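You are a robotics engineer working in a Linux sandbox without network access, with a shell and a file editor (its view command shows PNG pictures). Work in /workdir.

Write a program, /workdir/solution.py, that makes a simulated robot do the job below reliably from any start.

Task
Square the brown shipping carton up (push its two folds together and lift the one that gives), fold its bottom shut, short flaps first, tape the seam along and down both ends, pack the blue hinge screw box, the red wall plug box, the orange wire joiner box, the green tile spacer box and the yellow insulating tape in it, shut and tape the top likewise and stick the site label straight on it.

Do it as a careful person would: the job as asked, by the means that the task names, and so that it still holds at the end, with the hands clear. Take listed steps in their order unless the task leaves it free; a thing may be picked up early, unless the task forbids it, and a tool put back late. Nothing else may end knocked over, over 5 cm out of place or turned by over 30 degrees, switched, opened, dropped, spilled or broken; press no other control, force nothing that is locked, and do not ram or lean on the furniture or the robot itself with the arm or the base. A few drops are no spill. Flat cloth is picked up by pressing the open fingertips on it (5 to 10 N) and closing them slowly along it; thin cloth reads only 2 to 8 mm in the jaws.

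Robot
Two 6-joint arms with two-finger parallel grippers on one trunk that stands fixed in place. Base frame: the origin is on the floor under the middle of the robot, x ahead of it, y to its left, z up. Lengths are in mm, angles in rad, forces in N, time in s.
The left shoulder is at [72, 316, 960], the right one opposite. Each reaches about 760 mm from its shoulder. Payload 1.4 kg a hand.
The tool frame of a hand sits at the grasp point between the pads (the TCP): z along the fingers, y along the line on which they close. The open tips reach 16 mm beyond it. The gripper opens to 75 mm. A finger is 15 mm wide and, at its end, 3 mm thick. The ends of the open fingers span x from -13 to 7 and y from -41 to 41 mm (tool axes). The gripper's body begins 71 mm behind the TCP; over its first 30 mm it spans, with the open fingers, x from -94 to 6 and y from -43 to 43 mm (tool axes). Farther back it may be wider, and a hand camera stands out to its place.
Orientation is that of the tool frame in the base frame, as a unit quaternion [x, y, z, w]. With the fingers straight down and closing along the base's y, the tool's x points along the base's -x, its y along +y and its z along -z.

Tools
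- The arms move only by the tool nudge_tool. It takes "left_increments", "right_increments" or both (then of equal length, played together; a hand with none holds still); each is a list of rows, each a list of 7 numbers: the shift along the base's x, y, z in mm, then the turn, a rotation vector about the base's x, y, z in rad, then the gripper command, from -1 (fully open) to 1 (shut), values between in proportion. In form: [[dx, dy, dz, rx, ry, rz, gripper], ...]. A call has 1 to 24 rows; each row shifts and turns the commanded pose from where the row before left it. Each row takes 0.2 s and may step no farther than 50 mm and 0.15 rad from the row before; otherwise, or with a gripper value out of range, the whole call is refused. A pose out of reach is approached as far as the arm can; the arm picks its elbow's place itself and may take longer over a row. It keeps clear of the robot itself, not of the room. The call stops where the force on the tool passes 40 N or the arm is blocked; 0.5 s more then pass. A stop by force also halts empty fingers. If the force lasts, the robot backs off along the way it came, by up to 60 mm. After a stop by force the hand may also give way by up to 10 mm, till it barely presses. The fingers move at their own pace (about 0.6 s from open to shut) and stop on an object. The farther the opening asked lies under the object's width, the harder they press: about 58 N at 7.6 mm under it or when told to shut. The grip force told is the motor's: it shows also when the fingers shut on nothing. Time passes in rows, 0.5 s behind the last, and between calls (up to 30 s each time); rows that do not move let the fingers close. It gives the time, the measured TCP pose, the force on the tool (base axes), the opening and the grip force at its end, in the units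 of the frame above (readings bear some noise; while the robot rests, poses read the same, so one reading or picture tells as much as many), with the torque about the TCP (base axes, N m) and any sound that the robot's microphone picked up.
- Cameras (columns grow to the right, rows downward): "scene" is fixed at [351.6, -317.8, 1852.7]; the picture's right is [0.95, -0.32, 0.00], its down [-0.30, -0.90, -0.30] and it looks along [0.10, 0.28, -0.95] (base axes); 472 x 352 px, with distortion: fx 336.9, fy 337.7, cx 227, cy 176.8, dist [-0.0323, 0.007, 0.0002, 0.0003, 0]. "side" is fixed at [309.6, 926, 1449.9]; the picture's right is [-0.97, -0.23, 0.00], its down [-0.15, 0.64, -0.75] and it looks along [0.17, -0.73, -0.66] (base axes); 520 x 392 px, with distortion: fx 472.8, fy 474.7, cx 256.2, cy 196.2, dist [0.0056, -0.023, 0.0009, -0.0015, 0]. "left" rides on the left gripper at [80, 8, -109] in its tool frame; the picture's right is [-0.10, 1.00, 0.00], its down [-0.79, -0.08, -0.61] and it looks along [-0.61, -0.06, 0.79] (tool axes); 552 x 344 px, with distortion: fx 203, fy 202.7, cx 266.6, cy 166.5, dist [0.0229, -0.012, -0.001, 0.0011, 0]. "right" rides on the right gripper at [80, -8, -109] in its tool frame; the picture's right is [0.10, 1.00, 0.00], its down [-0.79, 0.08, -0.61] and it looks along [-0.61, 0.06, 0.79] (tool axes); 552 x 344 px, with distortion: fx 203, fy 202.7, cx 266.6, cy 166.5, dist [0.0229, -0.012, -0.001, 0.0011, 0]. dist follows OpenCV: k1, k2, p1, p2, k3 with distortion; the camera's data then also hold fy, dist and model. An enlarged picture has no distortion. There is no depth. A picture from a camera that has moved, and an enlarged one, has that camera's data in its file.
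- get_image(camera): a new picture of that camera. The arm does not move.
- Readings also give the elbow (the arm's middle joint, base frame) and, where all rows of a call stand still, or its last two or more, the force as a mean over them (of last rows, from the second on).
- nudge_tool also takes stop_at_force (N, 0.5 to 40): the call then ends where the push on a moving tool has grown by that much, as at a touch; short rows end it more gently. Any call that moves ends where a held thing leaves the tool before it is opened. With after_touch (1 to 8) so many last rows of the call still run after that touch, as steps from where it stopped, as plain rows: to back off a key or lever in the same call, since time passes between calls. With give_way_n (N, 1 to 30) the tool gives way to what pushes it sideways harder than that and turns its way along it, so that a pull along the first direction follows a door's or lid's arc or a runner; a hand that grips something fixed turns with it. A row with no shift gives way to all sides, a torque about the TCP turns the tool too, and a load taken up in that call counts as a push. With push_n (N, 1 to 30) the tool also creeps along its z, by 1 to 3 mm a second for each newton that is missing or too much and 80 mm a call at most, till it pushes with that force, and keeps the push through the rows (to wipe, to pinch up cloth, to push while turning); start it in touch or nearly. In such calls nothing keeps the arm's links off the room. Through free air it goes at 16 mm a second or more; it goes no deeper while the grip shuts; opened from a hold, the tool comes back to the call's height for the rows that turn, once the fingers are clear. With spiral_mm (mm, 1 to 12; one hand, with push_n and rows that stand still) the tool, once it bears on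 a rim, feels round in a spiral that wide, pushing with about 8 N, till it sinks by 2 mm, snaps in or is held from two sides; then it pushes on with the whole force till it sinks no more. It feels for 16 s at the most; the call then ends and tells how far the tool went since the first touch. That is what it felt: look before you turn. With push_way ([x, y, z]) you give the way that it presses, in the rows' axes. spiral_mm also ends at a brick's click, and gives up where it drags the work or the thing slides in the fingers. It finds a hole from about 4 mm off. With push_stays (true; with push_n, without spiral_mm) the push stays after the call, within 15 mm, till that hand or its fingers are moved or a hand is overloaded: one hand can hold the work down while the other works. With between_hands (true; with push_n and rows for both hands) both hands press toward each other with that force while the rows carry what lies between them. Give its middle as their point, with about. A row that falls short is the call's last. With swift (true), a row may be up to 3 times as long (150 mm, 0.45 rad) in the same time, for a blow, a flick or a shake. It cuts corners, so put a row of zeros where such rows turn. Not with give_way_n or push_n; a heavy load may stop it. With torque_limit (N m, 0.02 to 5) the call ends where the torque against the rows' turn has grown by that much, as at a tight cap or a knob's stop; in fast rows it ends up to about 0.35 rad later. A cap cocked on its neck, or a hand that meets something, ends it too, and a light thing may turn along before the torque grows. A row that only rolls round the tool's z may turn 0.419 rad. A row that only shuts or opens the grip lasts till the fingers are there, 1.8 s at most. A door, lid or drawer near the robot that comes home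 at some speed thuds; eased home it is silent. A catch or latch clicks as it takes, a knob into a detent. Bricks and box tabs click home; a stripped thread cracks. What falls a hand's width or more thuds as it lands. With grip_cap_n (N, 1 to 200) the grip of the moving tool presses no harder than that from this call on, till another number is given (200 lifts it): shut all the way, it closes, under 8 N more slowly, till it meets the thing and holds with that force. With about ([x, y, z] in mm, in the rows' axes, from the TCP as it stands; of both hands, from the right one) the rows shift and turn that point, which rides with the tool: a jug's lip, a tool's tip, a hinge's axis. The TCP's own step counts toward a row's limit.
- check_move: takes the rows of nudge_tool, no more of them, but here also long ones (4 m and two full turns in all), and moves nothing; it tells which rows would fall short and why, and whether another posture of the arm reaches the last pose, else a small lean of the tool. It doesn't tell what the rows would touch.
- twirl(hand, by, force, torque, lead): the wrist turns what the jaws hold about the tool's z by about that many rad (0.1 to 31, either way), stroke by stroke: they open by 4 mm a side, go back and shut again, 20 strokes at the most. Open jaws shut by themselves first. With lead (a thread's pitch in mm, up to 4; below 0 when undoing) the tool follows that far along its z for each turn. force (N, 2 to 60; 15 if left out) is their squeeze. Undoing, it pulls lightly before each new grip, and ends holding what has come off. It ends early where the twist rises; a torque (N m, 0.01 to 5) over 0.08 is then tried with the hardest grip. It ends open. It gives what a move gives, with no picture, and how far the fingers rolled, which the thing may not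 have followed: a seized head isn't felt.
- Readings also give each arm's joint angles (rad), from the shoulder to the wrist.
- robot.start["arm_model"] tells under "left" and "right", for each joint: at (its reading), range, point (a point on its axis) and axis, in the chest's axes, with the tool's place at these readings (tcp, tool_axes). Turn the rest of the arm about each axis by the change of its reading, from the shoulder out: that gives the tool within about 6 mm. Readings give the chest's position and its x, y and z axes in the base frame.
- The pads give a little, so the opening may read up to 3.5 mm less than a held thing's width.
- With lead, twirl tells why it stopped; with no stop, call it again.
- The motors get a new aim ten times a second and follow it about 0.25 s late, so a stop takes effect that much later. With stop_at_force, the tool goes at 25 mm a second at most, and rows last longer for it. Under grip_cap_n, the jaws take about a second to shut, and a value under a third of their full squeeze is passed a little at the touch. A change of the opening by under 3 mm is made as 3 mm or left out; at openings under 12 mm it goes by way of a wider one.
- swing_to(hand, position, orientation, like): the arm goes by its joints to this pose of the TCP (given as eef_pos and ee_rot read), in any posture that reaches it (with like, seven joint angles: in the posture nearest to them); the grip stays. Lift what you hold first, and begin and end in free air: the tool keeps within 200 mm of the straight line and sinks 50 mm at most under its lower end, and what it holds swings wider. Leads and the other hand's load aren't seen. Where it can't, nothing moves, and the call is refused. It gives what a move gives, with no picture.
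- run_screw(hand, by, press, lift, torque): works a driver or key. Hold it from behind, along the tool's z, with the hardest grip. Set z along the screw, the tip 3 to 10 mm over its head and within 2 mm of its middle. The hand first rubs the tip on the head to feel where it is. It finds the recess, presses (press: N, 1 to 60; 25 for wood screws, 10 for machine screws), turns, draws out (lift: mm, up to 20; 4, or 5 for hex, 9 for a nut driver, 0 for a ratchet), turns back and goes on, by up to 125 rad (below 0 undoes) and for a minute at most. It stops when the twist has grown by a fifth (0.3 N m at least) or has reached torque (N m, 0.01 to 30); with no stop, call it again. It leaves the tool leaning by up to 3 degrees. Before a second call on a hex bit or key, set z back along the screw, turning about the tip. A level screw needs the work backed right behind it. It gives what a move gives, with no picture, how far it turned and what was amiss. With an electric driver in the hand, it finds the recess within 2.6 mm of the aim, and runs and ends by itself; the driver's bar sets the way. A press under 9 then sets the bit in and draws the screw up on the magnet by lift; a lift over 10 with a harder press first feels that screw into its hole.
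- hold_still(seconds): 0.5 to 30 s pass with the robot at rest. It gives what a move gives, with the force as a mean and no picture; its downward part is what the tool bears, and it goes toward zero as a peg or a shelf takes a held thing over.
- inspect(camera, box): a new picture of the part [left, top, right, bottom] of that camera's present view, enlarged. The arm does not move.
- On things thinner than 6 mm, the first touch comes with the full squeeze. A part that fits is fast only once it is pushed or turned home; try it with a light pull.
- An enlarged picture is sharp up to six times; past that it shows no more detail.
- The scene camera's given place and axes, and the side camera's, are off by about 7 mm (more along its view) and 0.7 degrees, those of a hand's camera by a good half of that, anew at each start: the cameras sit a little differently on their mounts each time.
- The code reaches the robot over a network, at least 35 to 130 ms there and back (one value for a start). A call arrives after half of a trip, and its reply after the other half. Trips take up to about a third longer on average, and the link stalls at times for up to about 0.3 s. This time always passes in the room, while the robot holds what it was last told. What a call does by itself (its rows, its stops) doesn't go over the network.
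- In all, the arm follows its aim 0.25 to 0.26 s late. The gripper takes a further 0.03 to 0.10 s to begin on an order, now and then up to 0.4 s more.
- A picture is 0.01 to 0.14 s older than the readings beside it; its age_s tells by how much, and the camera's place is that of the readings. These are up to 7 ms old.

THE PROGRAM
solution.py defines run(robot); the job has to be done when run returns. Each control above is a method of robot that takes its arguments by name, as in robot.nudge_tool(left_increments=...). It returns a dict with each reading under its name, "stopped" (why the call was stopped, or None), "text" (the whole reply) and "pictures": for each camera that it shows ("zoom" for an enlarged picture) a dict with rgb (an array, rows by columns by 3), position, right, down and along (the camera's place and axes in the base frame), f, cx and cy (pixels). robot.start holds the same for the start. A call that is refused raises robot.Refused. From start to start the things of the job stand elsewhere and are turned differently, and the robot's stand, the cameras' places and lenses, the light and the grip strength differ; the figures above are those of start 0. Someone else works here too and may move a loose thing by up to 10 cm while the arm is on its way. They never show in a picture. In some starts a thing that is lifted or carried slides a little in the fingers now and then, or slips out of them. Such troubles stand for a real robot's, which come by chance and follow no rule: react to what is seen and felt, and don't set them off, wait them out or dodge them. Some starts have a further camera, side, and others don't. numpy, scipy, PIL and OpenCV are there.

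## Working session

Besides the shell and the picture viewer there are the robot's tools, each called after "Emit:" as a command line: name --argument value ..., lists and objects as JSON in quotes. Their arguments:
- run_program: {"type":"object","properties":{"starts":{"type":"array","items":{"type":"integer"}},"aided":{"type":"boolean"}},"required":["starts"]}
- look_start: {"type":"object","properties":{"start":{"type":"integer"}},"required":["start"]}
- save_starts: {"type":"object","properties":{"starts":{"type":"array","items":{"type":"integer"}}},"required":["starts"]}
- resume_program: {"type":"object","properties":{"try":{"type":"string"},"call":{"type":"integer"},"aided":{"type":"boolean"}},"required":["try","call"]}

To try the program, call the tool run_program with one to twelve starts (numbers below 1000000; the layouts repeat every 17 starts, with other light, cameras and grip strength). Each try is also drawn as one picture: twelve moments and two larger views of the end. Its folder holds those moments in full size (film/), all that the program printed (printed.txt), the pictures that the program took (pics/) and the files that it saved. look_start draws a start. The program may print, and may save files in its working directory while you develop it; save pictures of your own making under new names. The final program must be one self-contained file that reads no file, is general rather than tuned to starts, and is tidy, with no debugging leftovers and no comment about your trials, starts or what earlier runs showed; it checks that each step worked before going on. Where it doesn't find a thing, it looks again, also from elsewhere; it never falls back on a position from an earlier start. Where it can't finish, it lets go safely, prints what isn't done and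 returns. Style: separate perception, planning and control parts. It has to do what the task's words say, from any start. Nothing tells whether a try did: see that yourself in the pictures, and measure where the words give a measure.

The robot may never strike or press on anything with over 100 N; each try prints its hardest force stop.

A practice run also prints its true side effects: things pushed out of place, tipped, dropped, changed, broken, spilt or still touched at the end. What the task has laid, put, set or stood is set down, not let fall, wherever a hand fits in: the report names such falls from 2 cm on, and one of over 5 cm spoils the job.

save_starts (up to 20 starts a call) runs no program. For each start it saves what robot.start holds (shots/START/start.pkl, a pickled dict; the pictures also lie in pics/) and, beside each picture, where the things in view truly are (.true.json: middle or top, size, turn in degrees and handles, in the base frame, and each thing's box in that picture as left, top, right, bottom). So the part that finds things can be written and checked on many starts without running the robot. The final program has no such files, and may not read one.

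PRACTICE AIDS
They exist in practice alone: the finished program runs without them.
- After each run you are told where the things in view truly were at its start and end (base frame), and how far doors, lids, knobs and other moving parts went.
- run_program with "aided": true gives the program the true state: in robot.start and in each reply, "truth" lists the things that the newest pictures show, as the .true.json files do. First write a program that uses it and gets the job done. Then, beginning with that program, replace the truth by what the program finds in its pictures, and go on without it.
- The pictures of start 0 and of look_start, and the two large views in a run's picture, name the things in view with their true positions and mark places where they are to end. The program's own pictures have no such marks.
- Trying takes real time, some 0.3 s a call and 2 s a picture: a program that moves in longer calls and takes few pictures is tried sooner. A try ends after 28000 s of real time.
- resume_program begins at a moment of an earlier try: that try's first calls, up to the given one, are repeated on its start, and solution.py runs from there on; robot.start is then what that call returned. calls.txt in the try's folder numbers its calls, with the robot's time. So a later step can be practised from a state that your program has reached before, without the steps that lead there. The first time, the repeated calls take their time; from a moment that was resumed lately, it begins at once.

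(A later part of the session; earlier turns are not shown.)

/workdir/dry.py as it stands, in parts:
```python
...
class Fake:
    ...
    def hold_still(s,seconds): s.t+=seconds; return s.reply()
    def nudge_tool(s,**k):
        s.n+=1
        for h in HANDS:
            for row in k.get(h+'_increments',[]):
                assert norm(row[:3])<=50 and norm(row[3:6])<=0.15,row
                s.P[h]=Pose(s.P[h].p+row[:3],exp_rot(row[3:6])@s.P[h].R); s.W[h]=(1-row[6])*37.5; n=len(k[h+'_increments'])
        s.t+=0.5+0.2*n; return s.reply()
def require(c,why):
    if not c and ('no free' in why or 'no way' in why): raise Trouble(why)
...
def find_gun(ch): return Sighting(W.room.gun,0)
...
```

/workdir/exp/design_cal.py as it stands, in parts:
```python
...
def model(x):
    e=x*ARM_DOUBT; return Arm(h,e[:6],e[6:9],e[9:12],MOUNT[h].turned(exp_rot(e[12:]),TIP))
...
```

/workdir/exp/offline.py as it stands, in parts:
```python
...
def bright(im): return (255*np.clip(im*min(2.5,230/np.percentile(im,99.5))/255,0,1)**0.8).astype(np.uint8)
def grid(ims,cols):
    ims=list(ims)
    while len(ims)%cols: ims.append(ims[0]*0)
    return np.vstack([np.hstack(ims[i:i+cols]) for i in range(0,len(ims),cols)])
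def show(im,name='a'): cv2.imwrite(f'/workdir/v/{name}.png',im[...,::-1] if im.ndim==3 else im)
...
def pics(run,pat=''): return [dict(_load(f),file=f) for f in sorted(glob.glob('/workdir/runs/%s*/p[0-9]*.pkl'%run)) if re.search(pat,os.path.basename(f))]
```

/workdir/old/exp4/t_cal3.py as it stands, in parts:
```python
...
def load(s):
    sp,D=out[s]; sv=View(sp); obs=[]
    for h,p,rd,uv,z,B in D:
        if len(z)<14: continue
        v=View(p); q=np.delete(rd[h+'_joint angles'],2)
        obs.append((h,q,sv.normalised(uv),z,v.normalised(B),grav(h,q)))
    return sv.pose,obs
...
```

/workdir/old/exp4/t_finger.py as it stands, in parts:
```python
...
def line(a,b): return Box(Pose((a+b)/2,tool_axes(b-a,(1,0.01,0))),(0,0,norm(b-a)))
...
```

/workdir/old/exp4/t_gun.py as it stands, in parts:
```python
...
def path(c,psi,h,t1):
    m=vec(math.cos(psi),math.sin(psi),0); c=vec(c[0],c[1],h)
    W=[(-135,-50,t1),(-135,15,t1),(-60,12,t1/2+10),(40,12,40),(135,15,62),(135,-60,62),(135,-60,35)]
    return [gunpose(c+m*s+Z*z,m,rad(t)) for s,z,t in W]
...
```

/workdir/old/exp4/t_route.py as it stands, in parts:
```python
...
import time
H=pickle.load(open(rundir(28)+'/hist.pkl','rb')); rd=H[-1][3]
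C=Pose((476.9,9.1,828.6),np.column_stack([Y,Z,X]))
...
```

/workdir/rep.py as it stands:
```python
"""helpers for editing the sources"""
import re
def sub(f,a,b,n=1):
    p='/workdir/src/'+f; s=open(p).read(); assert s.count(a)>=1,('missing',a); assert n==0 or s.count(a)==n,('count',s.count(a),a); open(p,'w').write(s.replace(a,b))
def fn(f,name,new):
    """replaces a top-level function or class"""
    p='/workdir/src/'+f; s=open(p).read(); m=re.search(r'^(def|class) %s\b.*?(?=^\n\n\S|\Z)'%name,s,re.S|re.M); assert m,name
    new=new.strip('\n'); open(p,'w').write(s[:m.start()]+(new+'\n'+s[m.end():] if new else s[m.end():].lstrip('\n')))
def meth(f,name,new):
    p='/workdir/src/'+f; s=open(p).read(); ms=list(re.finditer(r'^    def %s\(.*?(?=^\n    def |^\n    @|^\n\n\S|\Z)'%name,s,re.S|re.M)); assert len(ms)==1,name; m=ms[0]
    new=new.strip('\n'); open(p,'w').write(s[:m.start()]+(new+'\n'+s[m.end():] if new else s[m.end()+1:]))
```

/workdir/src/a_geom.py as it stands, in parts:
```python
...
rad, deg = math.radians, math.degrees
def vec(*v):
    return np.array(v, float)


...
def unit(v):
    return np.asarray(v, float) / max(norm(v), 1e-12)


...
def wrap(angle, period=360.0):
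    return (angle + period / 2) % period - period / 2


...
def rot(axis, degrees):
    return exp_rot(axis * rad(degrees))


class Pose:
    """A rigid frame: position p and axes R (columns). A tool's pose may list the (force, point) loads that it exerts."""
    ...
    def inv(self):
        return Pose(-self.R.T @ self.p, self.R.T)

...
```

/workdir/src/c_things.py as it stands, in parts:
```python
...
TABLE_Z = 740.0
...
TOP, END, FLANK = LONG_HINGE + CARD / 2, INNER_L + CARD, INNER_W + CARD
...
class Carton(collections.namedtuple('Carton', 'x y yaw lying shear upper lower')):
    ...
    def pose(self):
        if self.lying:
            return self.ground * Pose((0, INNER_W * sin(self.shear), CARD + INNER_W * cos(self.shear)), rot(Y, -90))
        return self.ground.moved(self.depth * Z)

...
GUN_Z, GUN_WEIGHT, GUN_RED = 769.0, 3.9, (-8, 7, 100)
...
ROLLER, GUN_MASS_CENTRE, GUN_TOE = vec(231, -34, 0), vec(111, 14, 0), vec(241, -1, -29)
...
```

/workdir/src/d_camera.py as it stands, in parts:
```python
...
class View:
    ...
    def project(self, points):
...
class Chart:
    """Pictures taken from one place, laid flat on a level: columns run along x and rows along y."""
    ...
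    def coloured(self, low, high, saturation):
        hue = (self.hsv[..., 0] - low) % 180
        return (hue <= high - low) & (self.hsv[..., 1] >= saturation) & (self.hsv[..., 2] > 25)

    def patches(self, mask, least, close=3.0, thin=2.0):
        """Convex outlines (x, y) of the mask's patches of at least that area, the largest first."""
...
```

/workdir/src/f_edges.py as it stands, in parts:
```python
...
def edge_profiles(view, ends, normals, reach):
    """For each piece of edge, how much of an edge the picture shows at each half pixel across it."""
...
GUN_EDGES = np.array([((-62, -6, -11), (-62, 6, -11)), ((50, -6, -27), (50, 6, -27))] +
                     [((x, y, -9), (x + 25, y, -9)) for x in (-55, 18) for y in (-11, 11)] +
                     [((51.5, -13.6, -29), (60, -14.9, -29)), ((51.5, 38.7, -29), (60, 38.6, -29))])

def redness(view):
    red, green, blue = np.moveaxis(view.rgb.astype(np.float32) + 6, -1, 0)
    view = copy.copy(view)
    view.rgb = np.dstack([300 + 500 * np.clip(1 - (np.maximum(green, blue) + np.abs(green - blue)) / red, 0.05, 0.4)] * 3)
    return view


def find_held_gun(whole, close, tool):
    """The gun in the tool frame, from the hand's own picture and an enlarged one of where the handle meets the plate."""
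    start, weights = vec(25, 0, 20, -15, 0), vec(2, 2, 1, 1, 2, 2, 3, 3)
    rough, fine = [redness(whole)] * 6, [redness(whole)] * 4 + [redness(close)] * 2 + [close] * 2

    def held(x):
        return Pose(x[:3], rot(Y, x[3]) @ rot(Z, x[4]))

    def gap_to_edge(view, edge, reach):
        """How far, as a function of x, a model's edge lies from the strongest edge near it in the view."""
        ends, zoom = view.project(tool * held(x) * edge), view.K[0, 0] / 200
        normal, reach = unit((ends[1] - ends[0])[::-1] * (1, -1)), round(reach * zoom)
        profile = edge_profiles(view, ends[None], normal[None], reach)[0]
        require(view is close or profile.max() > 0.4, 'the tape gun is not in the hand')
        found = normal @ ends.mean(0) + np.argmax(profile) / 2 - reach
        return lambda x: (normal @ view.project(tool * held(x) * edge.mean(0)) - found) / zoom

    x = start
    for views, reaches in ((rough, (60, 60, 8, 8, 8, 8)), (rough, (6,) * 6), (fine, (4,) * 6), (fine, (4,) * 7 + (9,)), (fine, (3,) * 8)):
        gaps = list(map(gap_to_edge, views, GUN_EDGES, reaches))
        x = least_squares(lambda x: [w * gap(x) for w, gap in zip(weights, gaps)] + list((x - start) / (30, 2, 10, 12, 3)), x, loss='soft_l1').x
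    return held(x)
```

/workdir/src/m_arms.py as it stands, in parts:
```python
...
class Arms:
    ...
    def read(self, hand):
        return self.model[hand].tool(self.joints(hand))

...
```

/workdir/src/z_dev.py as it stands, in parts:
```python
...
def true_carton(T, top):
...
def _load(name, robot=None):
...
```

View /workdir/v/a.png

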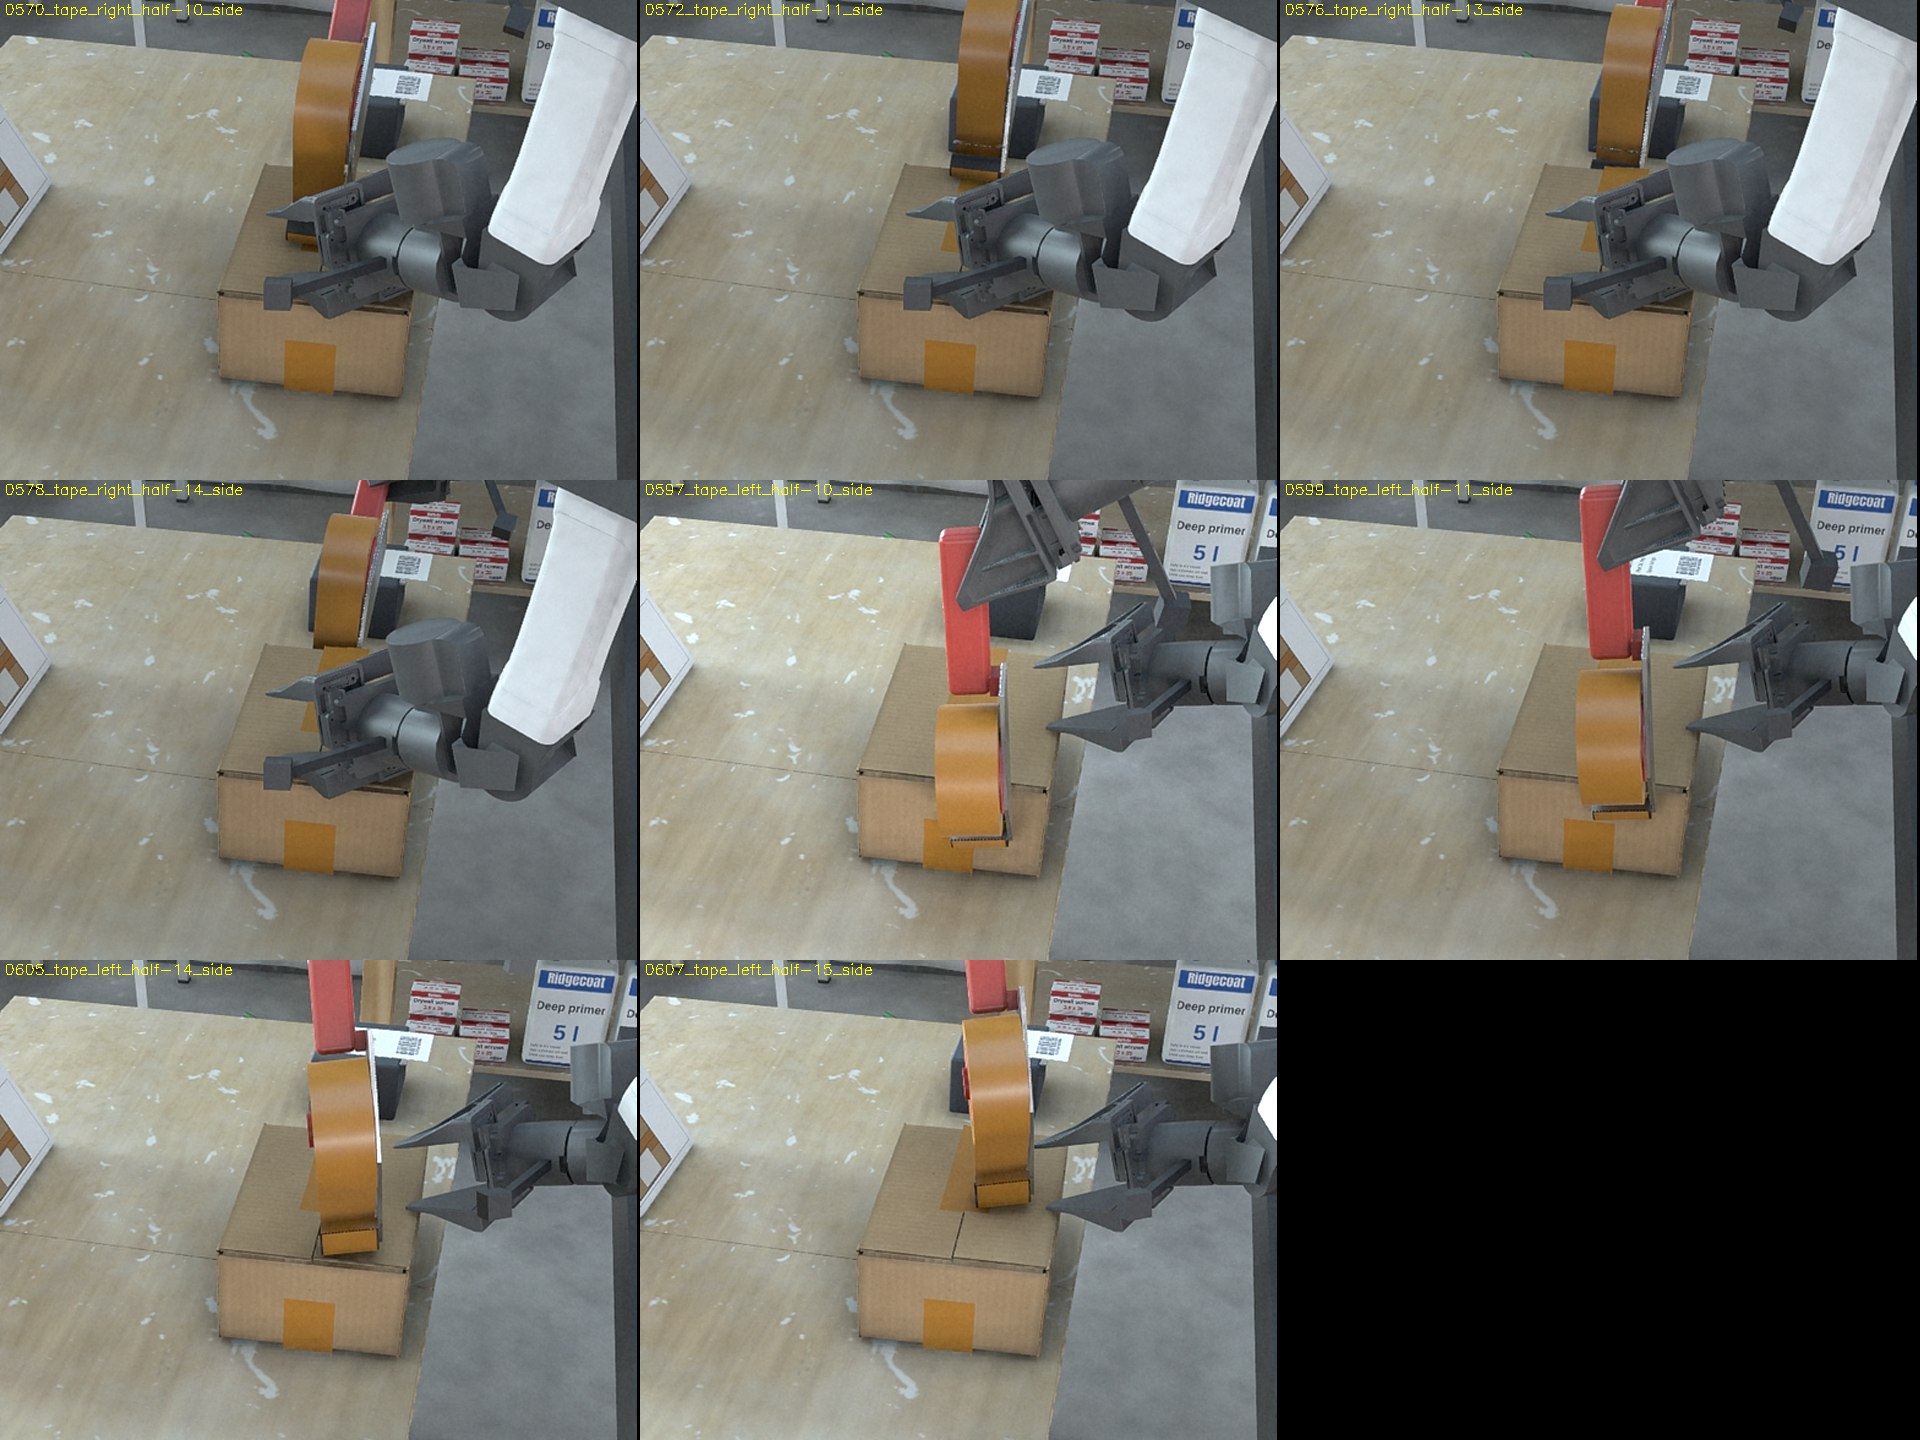

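```bash
cd /workdir; cat exp/offline.py; python3 - <<'E'
exec(open('/workdir/exp/offline.py').read())
P=pics('067','held_gun')
for a,b in zip(P[::2],P[1::2]):
    tool=a['tools']['right']; h=find_held_gun(a['view'],b['view'],tool); g=tool*h
    t=a['truth'].get('red tape gun')
    print(os.path.basename(a['file']),np.round(h.p,1),'pitch %.1f'%deg(math.atan2(h.R[0,2],h.R[0,0])),'est centre',g*vec(90,17,0),'roller',g*ROLLER, {k:v for k,v in t.items() if k not in('name','box')})
E
```

```text
import glob,pickle,json,sys,os
for f in sorted(glob.glob('/workdir/src/[a-y]_*.py')): exec(compile(open(f).read(),f,'exec'))
np.set_printoptions(precision=1,suppress=True,linewidth=200)
def start(s): return pickle.load(open(f'/workdir/shots/{s}/start.pkl','rb'))
def truth(s):
    T={}
    for f in glob.glob(f'/workdir/shots/{s}/pics/*.true.json'):
        for t in json.load(open(f))['things']: T[t['name'].replace('brown shipping ','')]=t
    return T
def rundir(n): return glob.glob('/workdir/runs/%03d_*'%n)[0]
def bright(im): return (255*np.clip(im*min(2.5,230/np.percentile(im,99.5))/255,0,1)**0.8).astype(np.uint8)
def grid(ims,cols):
    ims=list(ims)
    while len(ims)%cols: ims.append(ims[0]*0)
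    return np.vstack([np.hstack(ims[i:i+cols]) for i in range(0,len(ims),cols)])
def show(im,name='a'): cv2.imwrite(f'/workdir/v/{name}.png',im[...,::-1] if im.ndim==3 else im)
def snaps(n,pat=''):
    return [pickle.load(open(f,'rb')) for f in sorted(glob.glob(rundir(n)+'/s[0-9]*%s*.pkl'%pat))]
def rpose(rd,h): return Pose(rd[h+'_eef_pos'],Rotation.from_quat(rd[h+'_ee_rot']).as_matrix())
def draw_balls(im,v,B,k=1,col=(0,255,0)):
    uv=v.project(B[:,:3]); d=(v.pose.inv()*B[:,:3])[:,2]
    for (a,b),dd,r in zip(uv,d,B[:,3]):
        if dd>10: cv2.circle(im,(int((a+.5)*k),int((b+.5)*k)),max(1,int(k*r*v.K[0,0]/dd)),col,1)

def snaps2(n,s,pat=''):
    return [pickle.load(open(f,'rb')) for f in sorted(glob.glob('/workdir/runs/%03d_start%d/s[0-9]*%s*.pkl'%(n,s,pat)))]
def draw_boxes(v,boxes,hidden=None,k=2,col=(0,255,0),im=None):
    if im is None: im=cv2.resize(bright(v.rgb),None,fx=k,fy=k,interpolation=cv2.INTER_CUBIC)
    P=box_edges(boxes,14); ok=in_sight(v.pose.p,P[:,2],boxes,hidden)
    for u in (v.project(P[ok,2])+.5)*k-.5: cv2.circle(im,(int(u[0]*8),int(u[1]*8)),8,col,-1,cv2.LINE_AA,3)
    return im
_src=open('/workdir/src/z_dev.py').read()
exec(_src[_src.index('def _load'):_src.index('def _key')]); exec(_src[_src.index('def fmt'):_src.index('def where')]); exec(_src[_src.index('def true_carton'):_src.index('class Spy')])
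def pics(run,pat=''): return [dict(_load(f),file=f) for f in sorted(glob.glob('/workdir/runs/%s*/p[0-9]*.pkl'%run)) if re.search(pat,os.path.basename(f))]Traceback (most recent call last):
  File "<stdin>", line 4, in <module>
  File "/workdir/src/f_edges.py", line 169, in find_held_gun
    gaps = list(map(gap_to_edge, views, GUN_EDGES, reaches))
  File "/workdir/src/f_edges.py", line 163, in gap_to_edge
    require(view is close or profile.max() > 0.4, 'the tape gun is not in the hand')
    ~~~~~~~^^^^^^^^^^^^^^^^^^^^^^^^^^^^^^^^^^^^^^^^^^^^^^^^^^^^^^^^^^^^^^^^^^^^^^^^^
  File "/workdir/src/a_geom.py", line 26, in require
    raise Trouble(complaint)
Trouble: the tape gun is not in the hand
```

```bash
cd /workdir; cat > exp/t_held.py <<'E'
exec(open('/workdir/exp/offline.py').read())
ims=[]
for run in sys.argv[1].split(','):
  P=pics(run,'held_gun')
  for b,a in zip(P[::2],P[1::2]):
    tool=a['tools']['right']
    try: h=find_held_gun(a['view'],b['view'],tool)
    except Trouble as e: print(a['file'],e); continue
    g=tool*h
    t=a['truth'].get('red tape gun')
    print(a['file'][14:31],np.round(h.p,1),'pitch %.1f'%deg(math.atan2(h.R[0,2],h.R[0,0])),'centre err',g*vec(90,17,0)-t['centre'],'roller in tool',h*ROLLER,t['n'],t['yaw'],t['tilt'],'est tilt %.1f'%deg(math.acos(g.R[2,2])))
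    for v in (a['view'],b['view']):
        im=cv2.resize(bright(v.rgb),None,fx=1.5,fy=1.5,interpolation=cv2.INTER_CUBIC)
        for e in GUN_EDGES:
            u=(v.project(g*e)+.5)*1.5-.5; cv2.line(im,tuple(u[0].astype(int)),tuple(u[1].astype(int)),(0,255,0),1,cv2.LINE_AA)
        ims.append(cv2.resize(im,(828,516)))
show(grid(ims[2:6],2))
E
python3 exp/t_held.py 067
```

```text
067_start0/p0558_ [14.6  0.4 10.7] pitch -22.9 centre err [-6.1 -2.8 -0.5] roller in tool [226.1 -42.1 100. ] 558 5.0 77 est tilt 77.8
067_start0/p0561_ [14.7 -0.5 12.1] pitch -21.6 centre err [-6.7 -2.4 -1. ] roller in tool [228.7 -39.5  96.9] 561 5.0 77 est tilt 79.1
067_start0/p0587_ [13.5 -0.2 16.3] pitch -30.9 centre err [9.9 0.1 5. ] roller in tool [211.8 -33.9 135. ] 587 0.0 69 est tilt 62.2
067_start0/p0614_ [14.2  0.1 14.6] pitch -25.4 centre err [-0.   0.4  0.8] roller in tool [223.4 -29.8 113.8] 614 1.0 68 est tilt 67.0
```

View /workdir/v/a.png

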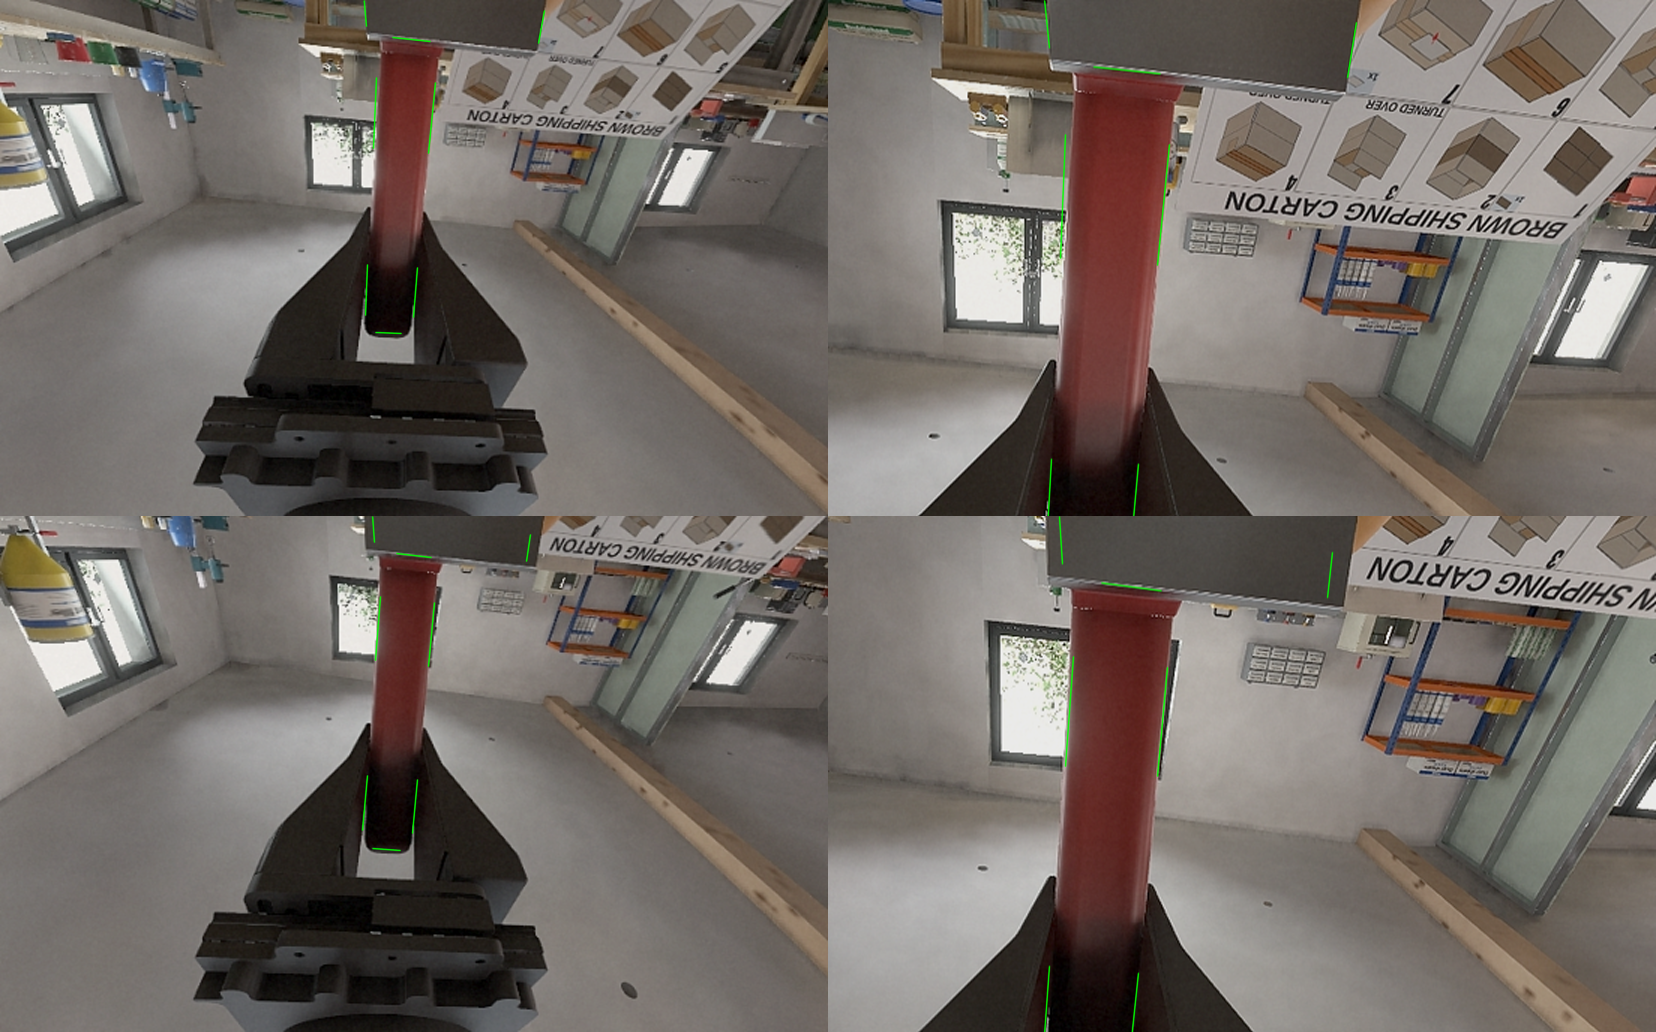

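```bash
cd /workdir; ls runs/*/p*held_gun*.pkl | awk -F/ '{print $2}' | uniq -c; python3 exp/t_held.py 060,061,062,063,064 | cut -c1-150; python3 - <<'E'
exec(open('/workdir/exp/offline.py').read())
ims=[]
for p in pics('06','held_gun')[1::2]:
    im=bright(p['view'].rgb); ims.append(cv2.resize(im[0:260,215:385],None,fx=1.4,fy=1.4))
show(grid(ims[:16],8))
E
```

```text
      6 064_start0
      8 067_start0
064_start0/p0139_ [17.6 -1.5 12.4] pitch -17.7 centre err [-5.9 -2.   0.6] roller in tool [237.8 -34.8  82.8] 139 2.0 81 est tilt 82.9
064_start0/p0163_ [18.1  0.2 13.4] pitch -17.9 centre err [-5.7 -3.5 -0.2] roller in tool [236.7 -41.8  83.8] 163 -160.0 100 est tilt 102.0
064_start0/p0185_ [18.  -0.3 11.9] pitch -19.9 centre err [-4.6 -2.1  1. ] roller in tool [234.8 -36.6  90.5] 185 -158.0 110 est tilt 110.4
```

View /workdir/v/a.png

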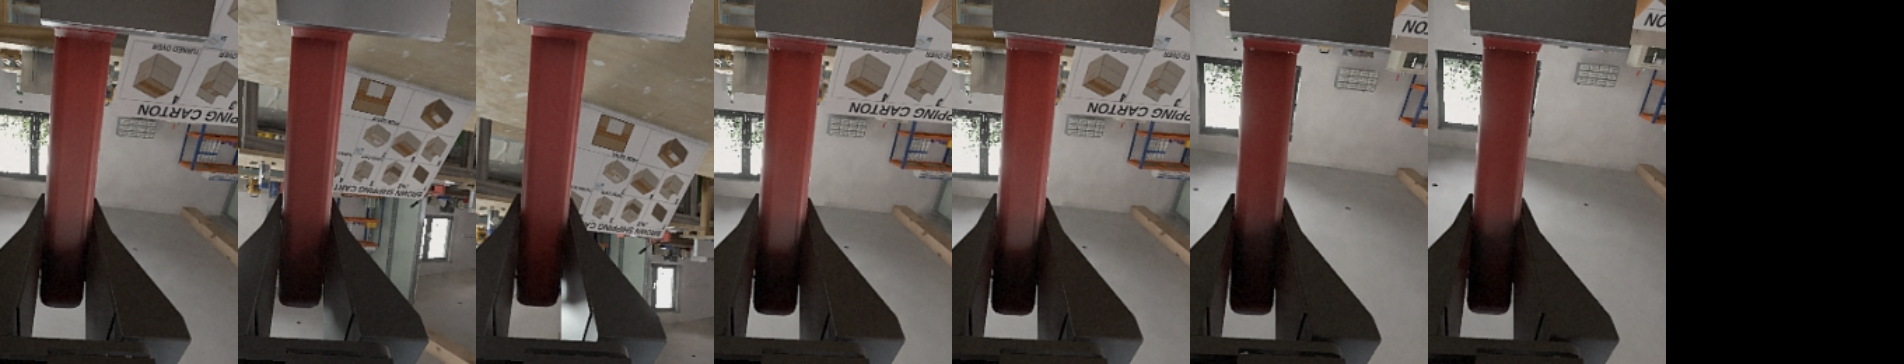

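```bash
cd /workdir; python3 - <<'E'
from rep import *
sub('f_edges.py',"[((51.5, -13.6, -29), (60, -14.9, -29)), ((51.5, 38.7, -29), (60, 38.6, -29))])","[((60, -14.9, -29), (51.5, -13.6, -29)), ((51.5, 38.7, -29), (60, 38.6, -29))])")
fn('f_edges.py','find_held_gun','''
def find_held_gun(whole, close, tool):
    """The gun in the tool frame, from the hand's own picture and an enlarged one of where the handle meets the plate."""
    start, weights = vec(22, 0, 16, -19, 0), vec(3, 3, 0.5, 0.5, 0.5, 0.5, 3, 3)
    rough, fine = [redness(whole)] * 6, [whole] + [redness(close)] + [redness(whole)] * 2 + [redness(close)] * 2 + [close] * 2

    def held(x):
        return Pose(x[:3], rot(Y, x[3]) @ rot(Z, x[4]))

    def gap_to_edge(view, edge, reach):
        """How far, as a function of x, a model's edge lies from the strongest one near it, or the plate's from its first."""
        ends, zoom = view.project(tool * held(x) * edge), view.K[0, 0] / 200
        normal, reach = unit((ends[1] - ends[0])[::-1] * (1, -1)), round(reach * zoom)
        profile = edge_profiles(view, ends[None], normal[None], reach)[0]
        require(profile.max() > 0.4, 'the tape gun is not in the hand')
        if view is close:
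            profile[np.argmax(profile > 0.75 * profile.max()) + 6:] = 0
        found = normal @ ends.mean(0) + np.argmax(profile) / 2 - reach
        return lambda x: (normal @ view.project(tool * held(x) * edge.mean(0)) - found) / zoom

    x = start
    for views, reaches in ((rough, (60, 60, 8, 8, 8, 8)), (rough, (6,) * 6), (fine, (9, 5, 4, 4, 4, 4, 16, 16)), (fine, (4,) * 8)):
        gaps = list(map(gap_to_edge, views, GUN_EDGES, reaches))
        x = least_squares(lambda x: [w * gap(x) for w, gap in zip(weights, gaps)] + list((x - start) / (30, 2, 10, 12, 3)), x, loss='soft_l1').x
    return held(x * (1, 0, 1, 1, 0))
''')
E
python3 exp/t_held.py 067,064 | cut -c1-150
```

```text
067_start0/p0558_ [15.4  0.   8.4] pitch -19.9 centre err [-13.4  -0.3  -1.2] roller in tool [232.6 -34.   87. ] 558 5.0 77 est tilt 80.8
/workdir/runs/067_start0/p0561_held_gun_right.pkl the tape gun is not in the hand
067_start0/p0587_ [16.  -0.   6.2] pitch -16.8 centre err [-21.1   0.3  -4.7] roller in tool [237.2 -34.   72.8] 587 0.0 69 est tilt 76.4
067_start0/p0614_ [14.7  0.  11.1] pitch -23.4 centre err [-6.3 -1.2 -0.9] roller in tool [226.7 -34.  102.7] 614 1.0 68 est tilt 69.0
/workdir/runs/064_start0/p0139_held_gun_right.pkl the tape gun is not in the hand
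064_start0/p0163_ [17.9 -0.  10.5] pitch -19.9 centre err [-5.9 -0.5  1.2] roller in tool [235.2 -34.   89.1] 163 -160.0 100 est tilt 100.0
/workdir/runs/064_start0/p0185_held_gun_right.pkl the tape gun is not in the hand
```

View /workdir/v/a.png

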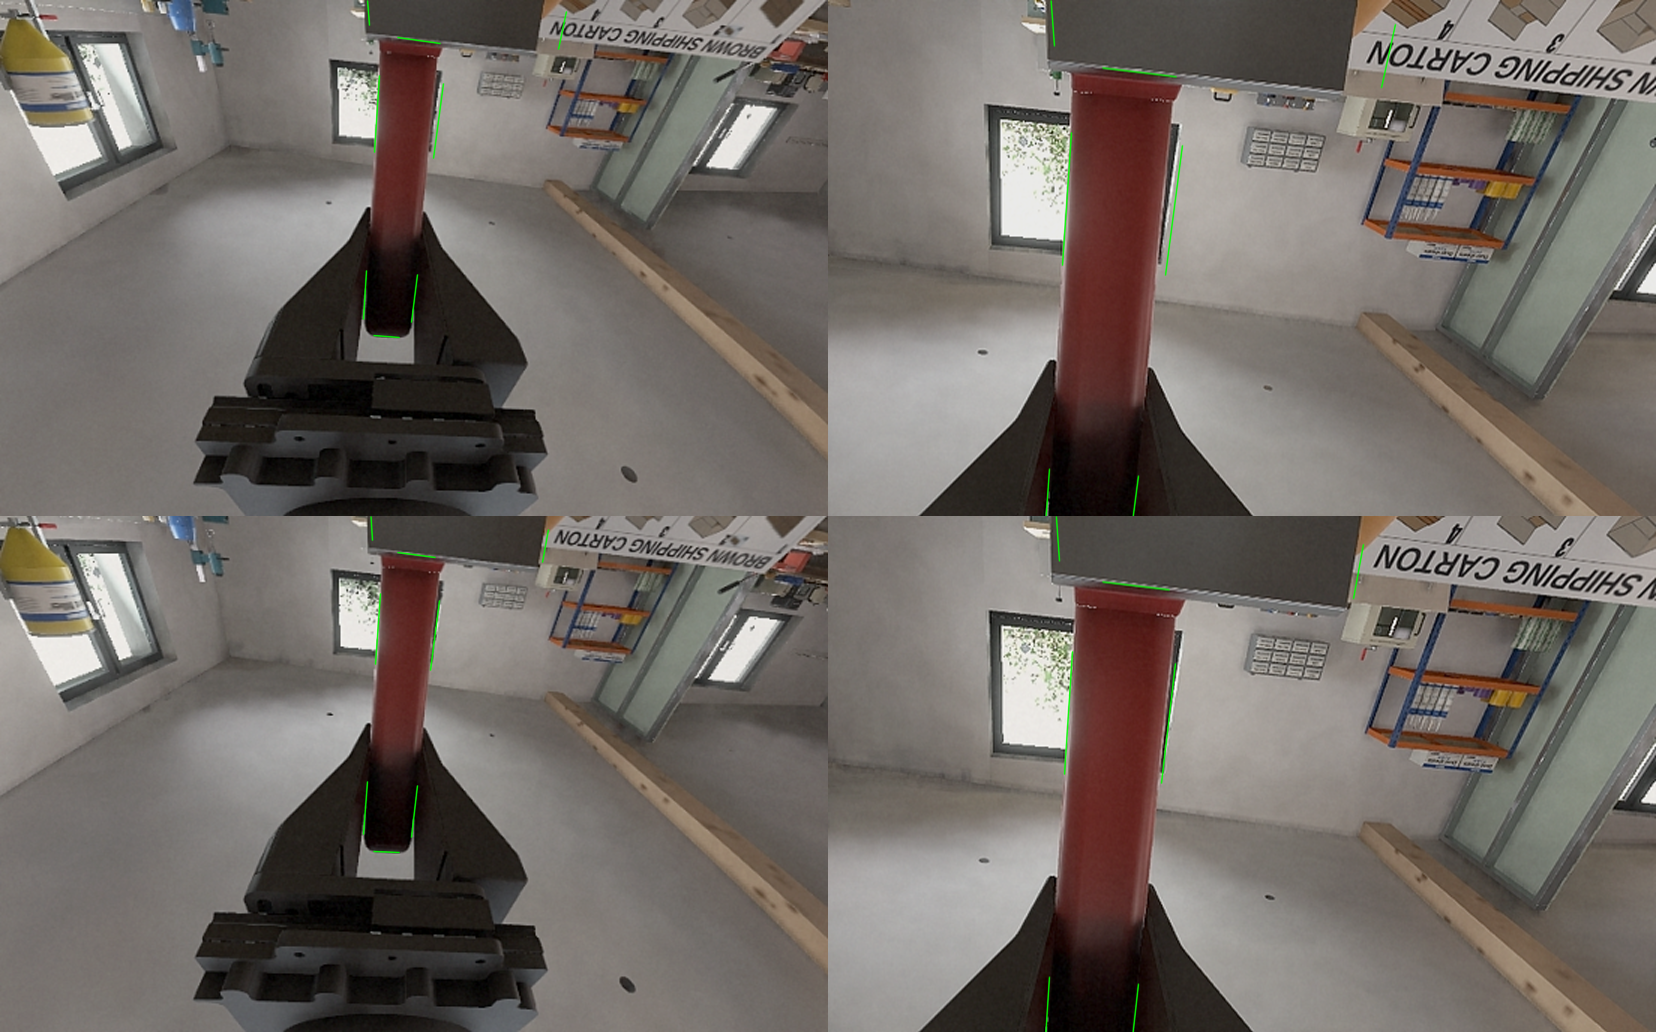

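```bash
cd /workdir; python3 - <<'E'
from rep import *
sub('f_edges.py',"[((60, -14.9, -29), (51.5, -13.6, -29)), ((51.5, 38.7, -29), (60, 38.6, -29))])","[((51.5, -13.6, -29), (60, -14.9, -29)), ((60, 38.6, -29), (51.5, 38.7, -29))])")
sub('f_edges.py',"require(profile.max() > 0.4, 'the tape gun is not in the hand')","require(views is fine or profile.max() > 0.4, 'the tape gun is not in the hand')")
E
python3 exp/t_held.py 067,064 | cut -c1-150
```

```text
067_start0/p0558_ [14.7 -0.  10.5] pitch -23.0 centre err [-6.4  0.1  0.1] roller in tool [227.4 -34.  100.6] 558 5.0 77 est tilt 77.7
067_start0/p0561_ [14.5 -0.  10.6] pitch -23.1 centre err [-6.1  0.1  0.3] roller in tool [227.  -34.  101.2] 561 5.0 77 est tilt 77.6
067_start0/p0587_ [14.4 -0.  10.8] pitch -23.2 centre err [-6.6  0.3 -0.5] roller in tool [226.7 -34.  102. ] 587 0.0 69 est tilt 69.9
067_start0/p0614_ [14.7  0.  11.1] pitch -23.4 centre err [-6.3 -1.2 -0.9] roller in tool [226.7 -34.  102.7] 614 1.0 68 est tilt 69.0
064_start0/p0139_ [17.2 -0.  10.8] pitch -19.1 centre err [-5.2 -0.7  1.5] roller in tool [235.4 -34.   86.5] 139 2.0 81 est tilt 81.5
064_start0/p0163_ [17.9 -0.  10.5] pitch -19.9 centre err [-5.9 -0.5  1.2] roller in tool [235.2 -34.   89.1] 163 -160.0 100 est tilt 100.0
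064_start0/p0185_ [18.1 -0.  11.5] pitch -20.1 centre err [-5.1 -1.   1.2] roller in tool [235.  -34.   90.9] 185 -158.0 110 est tilt 110.2
```

View /workdir/v/a.png

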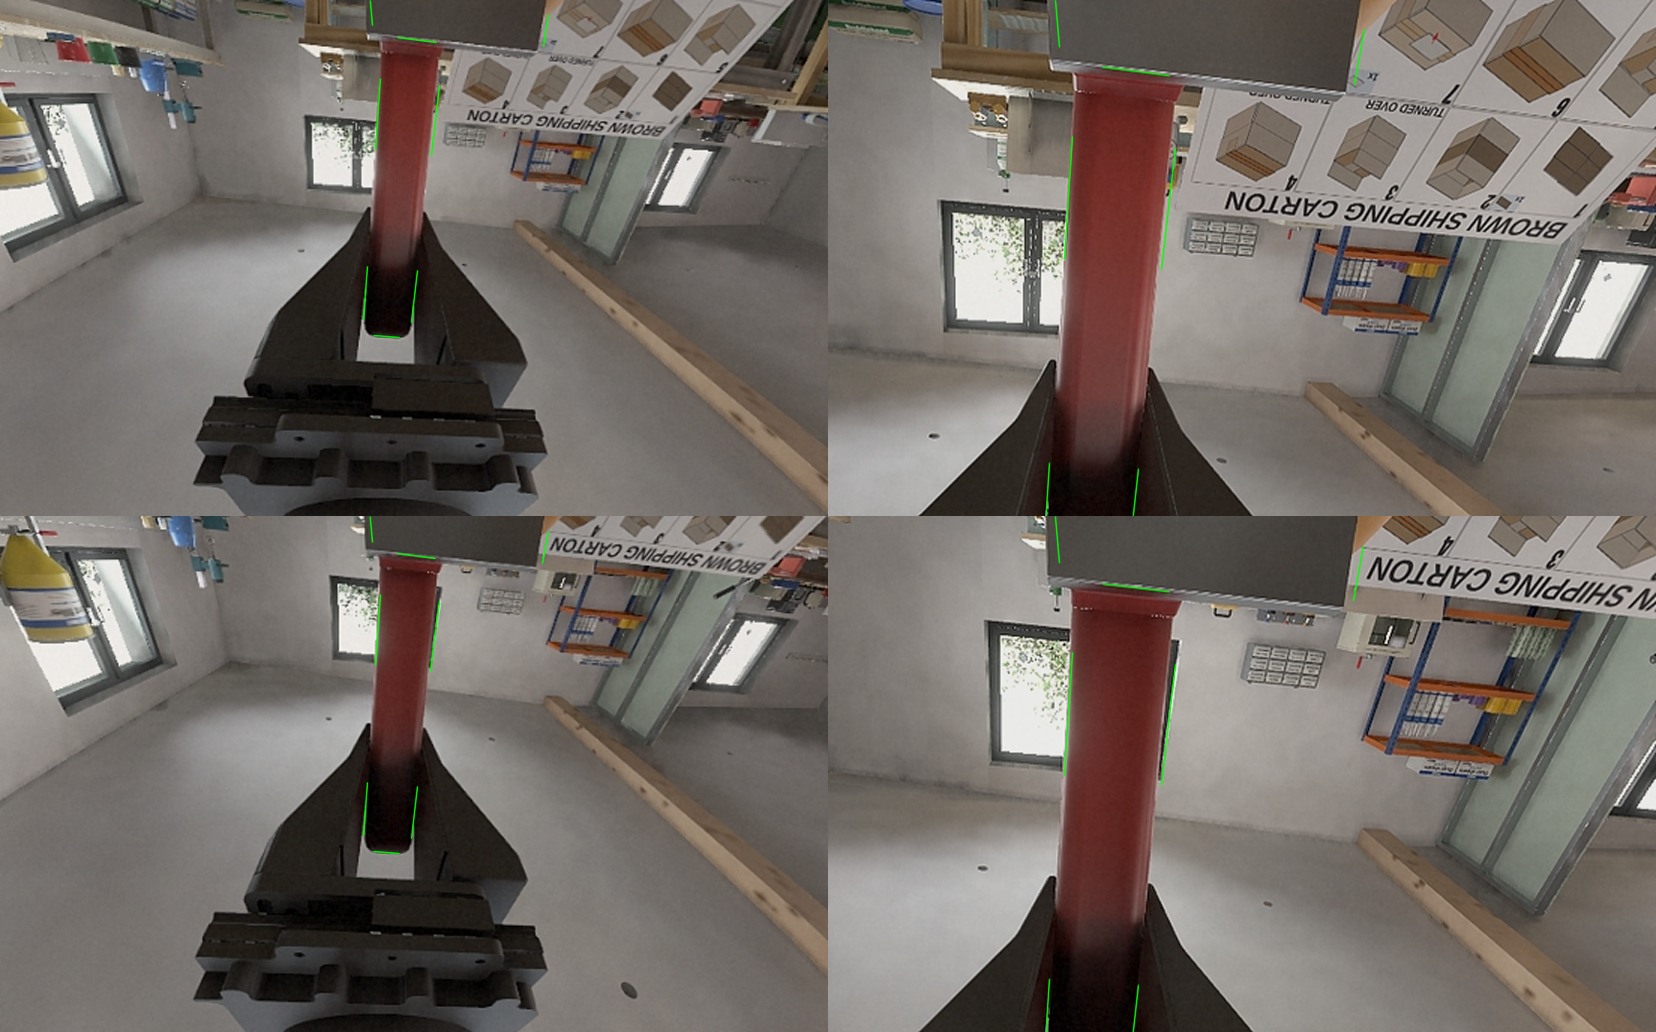

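```bash
cd /workdir; cat > exp/t_roller.py <<'E'
"""true roller position in the true carton's frame, for each call with the gun in hand"""
exec(open('/workdir/exp/offline.py').read())
for d in sorted(glob.glob('/workdir/runs/%s*'%sys.argv[1])):
    H=pickle.load(open(d+'/hist.pkl','rb')); T={}; print(d)
    cks=[_load(f) for f in glob.glob(d+'/ck_*.pkl')]; w=max(cks,key=lambda c:c[1])[2]; arm=w.arms.model['right']
    helds=[]; P=pics(os.path.basename(d),'held_gun')
    for b,a in zip(P[::2],P[1::2]):
        try: helds.append((int(os.path.basename(a['file'])[1:5]),find_held_gun(a['view'],b['view'],a['tools']['right'])))
        except Trouble: pass
    for n,name,at,kw,r in H:
        for t in r.get('truth',[]): T[t['name'].replace('brown shipping ','')]=dict(t,n=n)
        if name=='nudge_tool' and 'tape_' in at and 'right_increments' in kw and re.search(sys.argv[2] if len(sys.argv)>2 else '.',at):
            held=[h for m,h in helds if m<n][-1]; tool=arm.tool(np.delete(np.array(r['right_joint angles']),2)); g=tool*held
            t=T['red tape gun']; c=T['carton']; top=c['centre'][2]<830; K=true_carton(T,top).pose
            err=g*vec(90,17,0)-t['centre']
            print(n,at,'est roller',K.inv()*(g*ROLLER)-TOP*Z,'centre err',err if t['n']==n else '-','F',np.round(r['right_wrist_force']),re.findall('heard.*',r['text']))
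E
python3 exp/t_roller.py 067; python3 exp/t_roller.py 064
```

```text
/workdir/runs/067_start0
567 tape_right_half:9 est roller [ 3.3 29.5 31.6] centre err [-6.6  2.   2.8] F [ 2. -0. -2.] []
569 tape_right_half:10 est roller [ 2.1 24.   7.9] centre err [-6.8 -0.5 -2.7] F [-0. -1.  2.] ['heard: rip']
571 tape_right_half:11 est roller [  -0.9 -104.     8.5] centre err [-6.4 -2.  -1.5] F [0. 1. 2.] ['heard: rip, rip, rip']
573 tape_right_half:12 est roller [   5.2 -141.2  -16.4] centre err [-7.5 -0.5  0.4] F [ 1.  1. -3.] []
575 tape_right_half:13 est roller [  -1.6 -130.3  -12.7] centre err [-9.2  3.7  1.2] F [ 1. -8. -4.] ['heard: rip']
577 tape_right_half:14 est roller [   3.3 -130.7  -45. ] centre err [-8.   4.   1.6] F [-1. -7. -1.] []
579 tape_right_half:15 est roller [   3.8 -208.4   68. ] centre err [-7.5  1.9  1.1] F [-1.  1. -6.] ['heard: snap']
592 tape_left_half:8 est roller [-34.8 152.1 -41.7] centre err [-5.1  1.3  1. ] F [-2. -7. -7.] []
596 tape_left_half:10 est roller [-35.5 122.3 -45.8] centre err [-2.1 -9.7 -0.7] F [ 2. 11. -2.] []
598 tape_left_half:11 est roller [-35.8 120.8 -14.7] centre err [-1.4 -9.9 -1.8] F [-2.  4. -5.] []
600 tape_left_half:12 est roller [-34.4 133.5  20.9] centre err [-2.8 -2.2  1.2] F [ 2.  2. -3.] []
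602 tape_left_half:13 est roller [-35.  102.3  20.7] centre err [-3.8 -1.5  2.4] F [ 1.  1. -3.] []
604 tape_left_half:14 est roller [-39.   96.9  11.3] centre err [-5.  -3.4 -2. ] F [-1. -2.  2.] []
606 tape_left_half:15 est roller [-41.   15.9  12.2] centre err [-4.7 -4.6 -0.6] F [2. 2. 4.] []
608 tape_left_half:16 est roller [ -37.3 -193.1   60.9] centre err [-6.3  0.6  0.7] F [-1.  1. -7.] []
/workdir/runs/064_start0Traceback (most recent call last):
  File "/workdir/exp/t_roller.py", line 5, in <module>
    cks=[_load(f) for f in glob.glob(d+'/ck_*.pkl')]; w=max(cks,key=lambda c:c[1])[2]; arm=w.arms.model['right']
         ~~~~~^^^
  File "<string>", line 12, in _load
  File "<string>", line 8, in dec
  File "<string>", line 4, in dec
  File "<string>", line 11, in dec
  File "<string>", line 11, in dec
  File "<string>", line 9, in dec
  File "<string>", line 7, in dec
TypeError: Load.__new__() missing 1 required positional argument: 'weight'
```

```bash
cd /workdir; cat > exp/t_gun.py <<'E'
exec(open('/workdir/exp/offline.py').read())
ims=[]
for p in pics(sys.argv[1],'sight_gun_right'):
    t=p['truth']['red tape gun']; aimed=p['room'].gun; c=aimed*vec(60,0,0)
    ch=Chart([p['view']],c[:2]-260,c[:2]+260,TABLE_Z,step=1.0); f=find_gun(ch)
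    print(p['file'][14:32],'misfit %.1f'%f.misfit,f.pose and (f.pose*vec(90,17,0)-t['centre'],round(wrap(f.pose.yaw-t['yaw']),1)),'aim err',aimed*vec(90,17,0)-t['centre'])
    if f.misfit>float(sys.argv[2]):
        im=bright(ch.rgb); 
        for q in ch.patches(ch.coloured(*GUN_RED),1500,close=1.5): cv2.polylines(im,[(q-ch.low).astype(np.int32)],True,(0,255,0),1)
        ims.append(im[:518,:518])
if ims: show(grid(ims[:6],3))
E
python3 exp/t_gun.py 067 3
```

```text
067_start0/p0507_s misfit 1.5 (array([4.6, 2.1, 0. ]), -0.0) aim err [32.   8.6  0. ]
067_start0/p0509_s misfit inf None aim err [4.6 2.1 0. ]
067_start0/p0520_s misfit 1.5 (array([ 3.5, -1.3,  0. ]), 0.4) aim err [ 3.4 -0.2  0. ]
067_start0/p0533_s misfit 2.9 (array([3.5, 0.9, 0. ]), 0.6) aim err [ 3.5 -1.3  0. ]
067_start0/p0545_s misfit 3.0 (array([4.4, 1. , 0. ]), 0.7) aim err [3.5 0.9 0. ]
067_start0/p0624_s misfit 5.4 (array([3. , 1.2, 0. ]), 1.1) aim err [2.  8.6 0. ]
```

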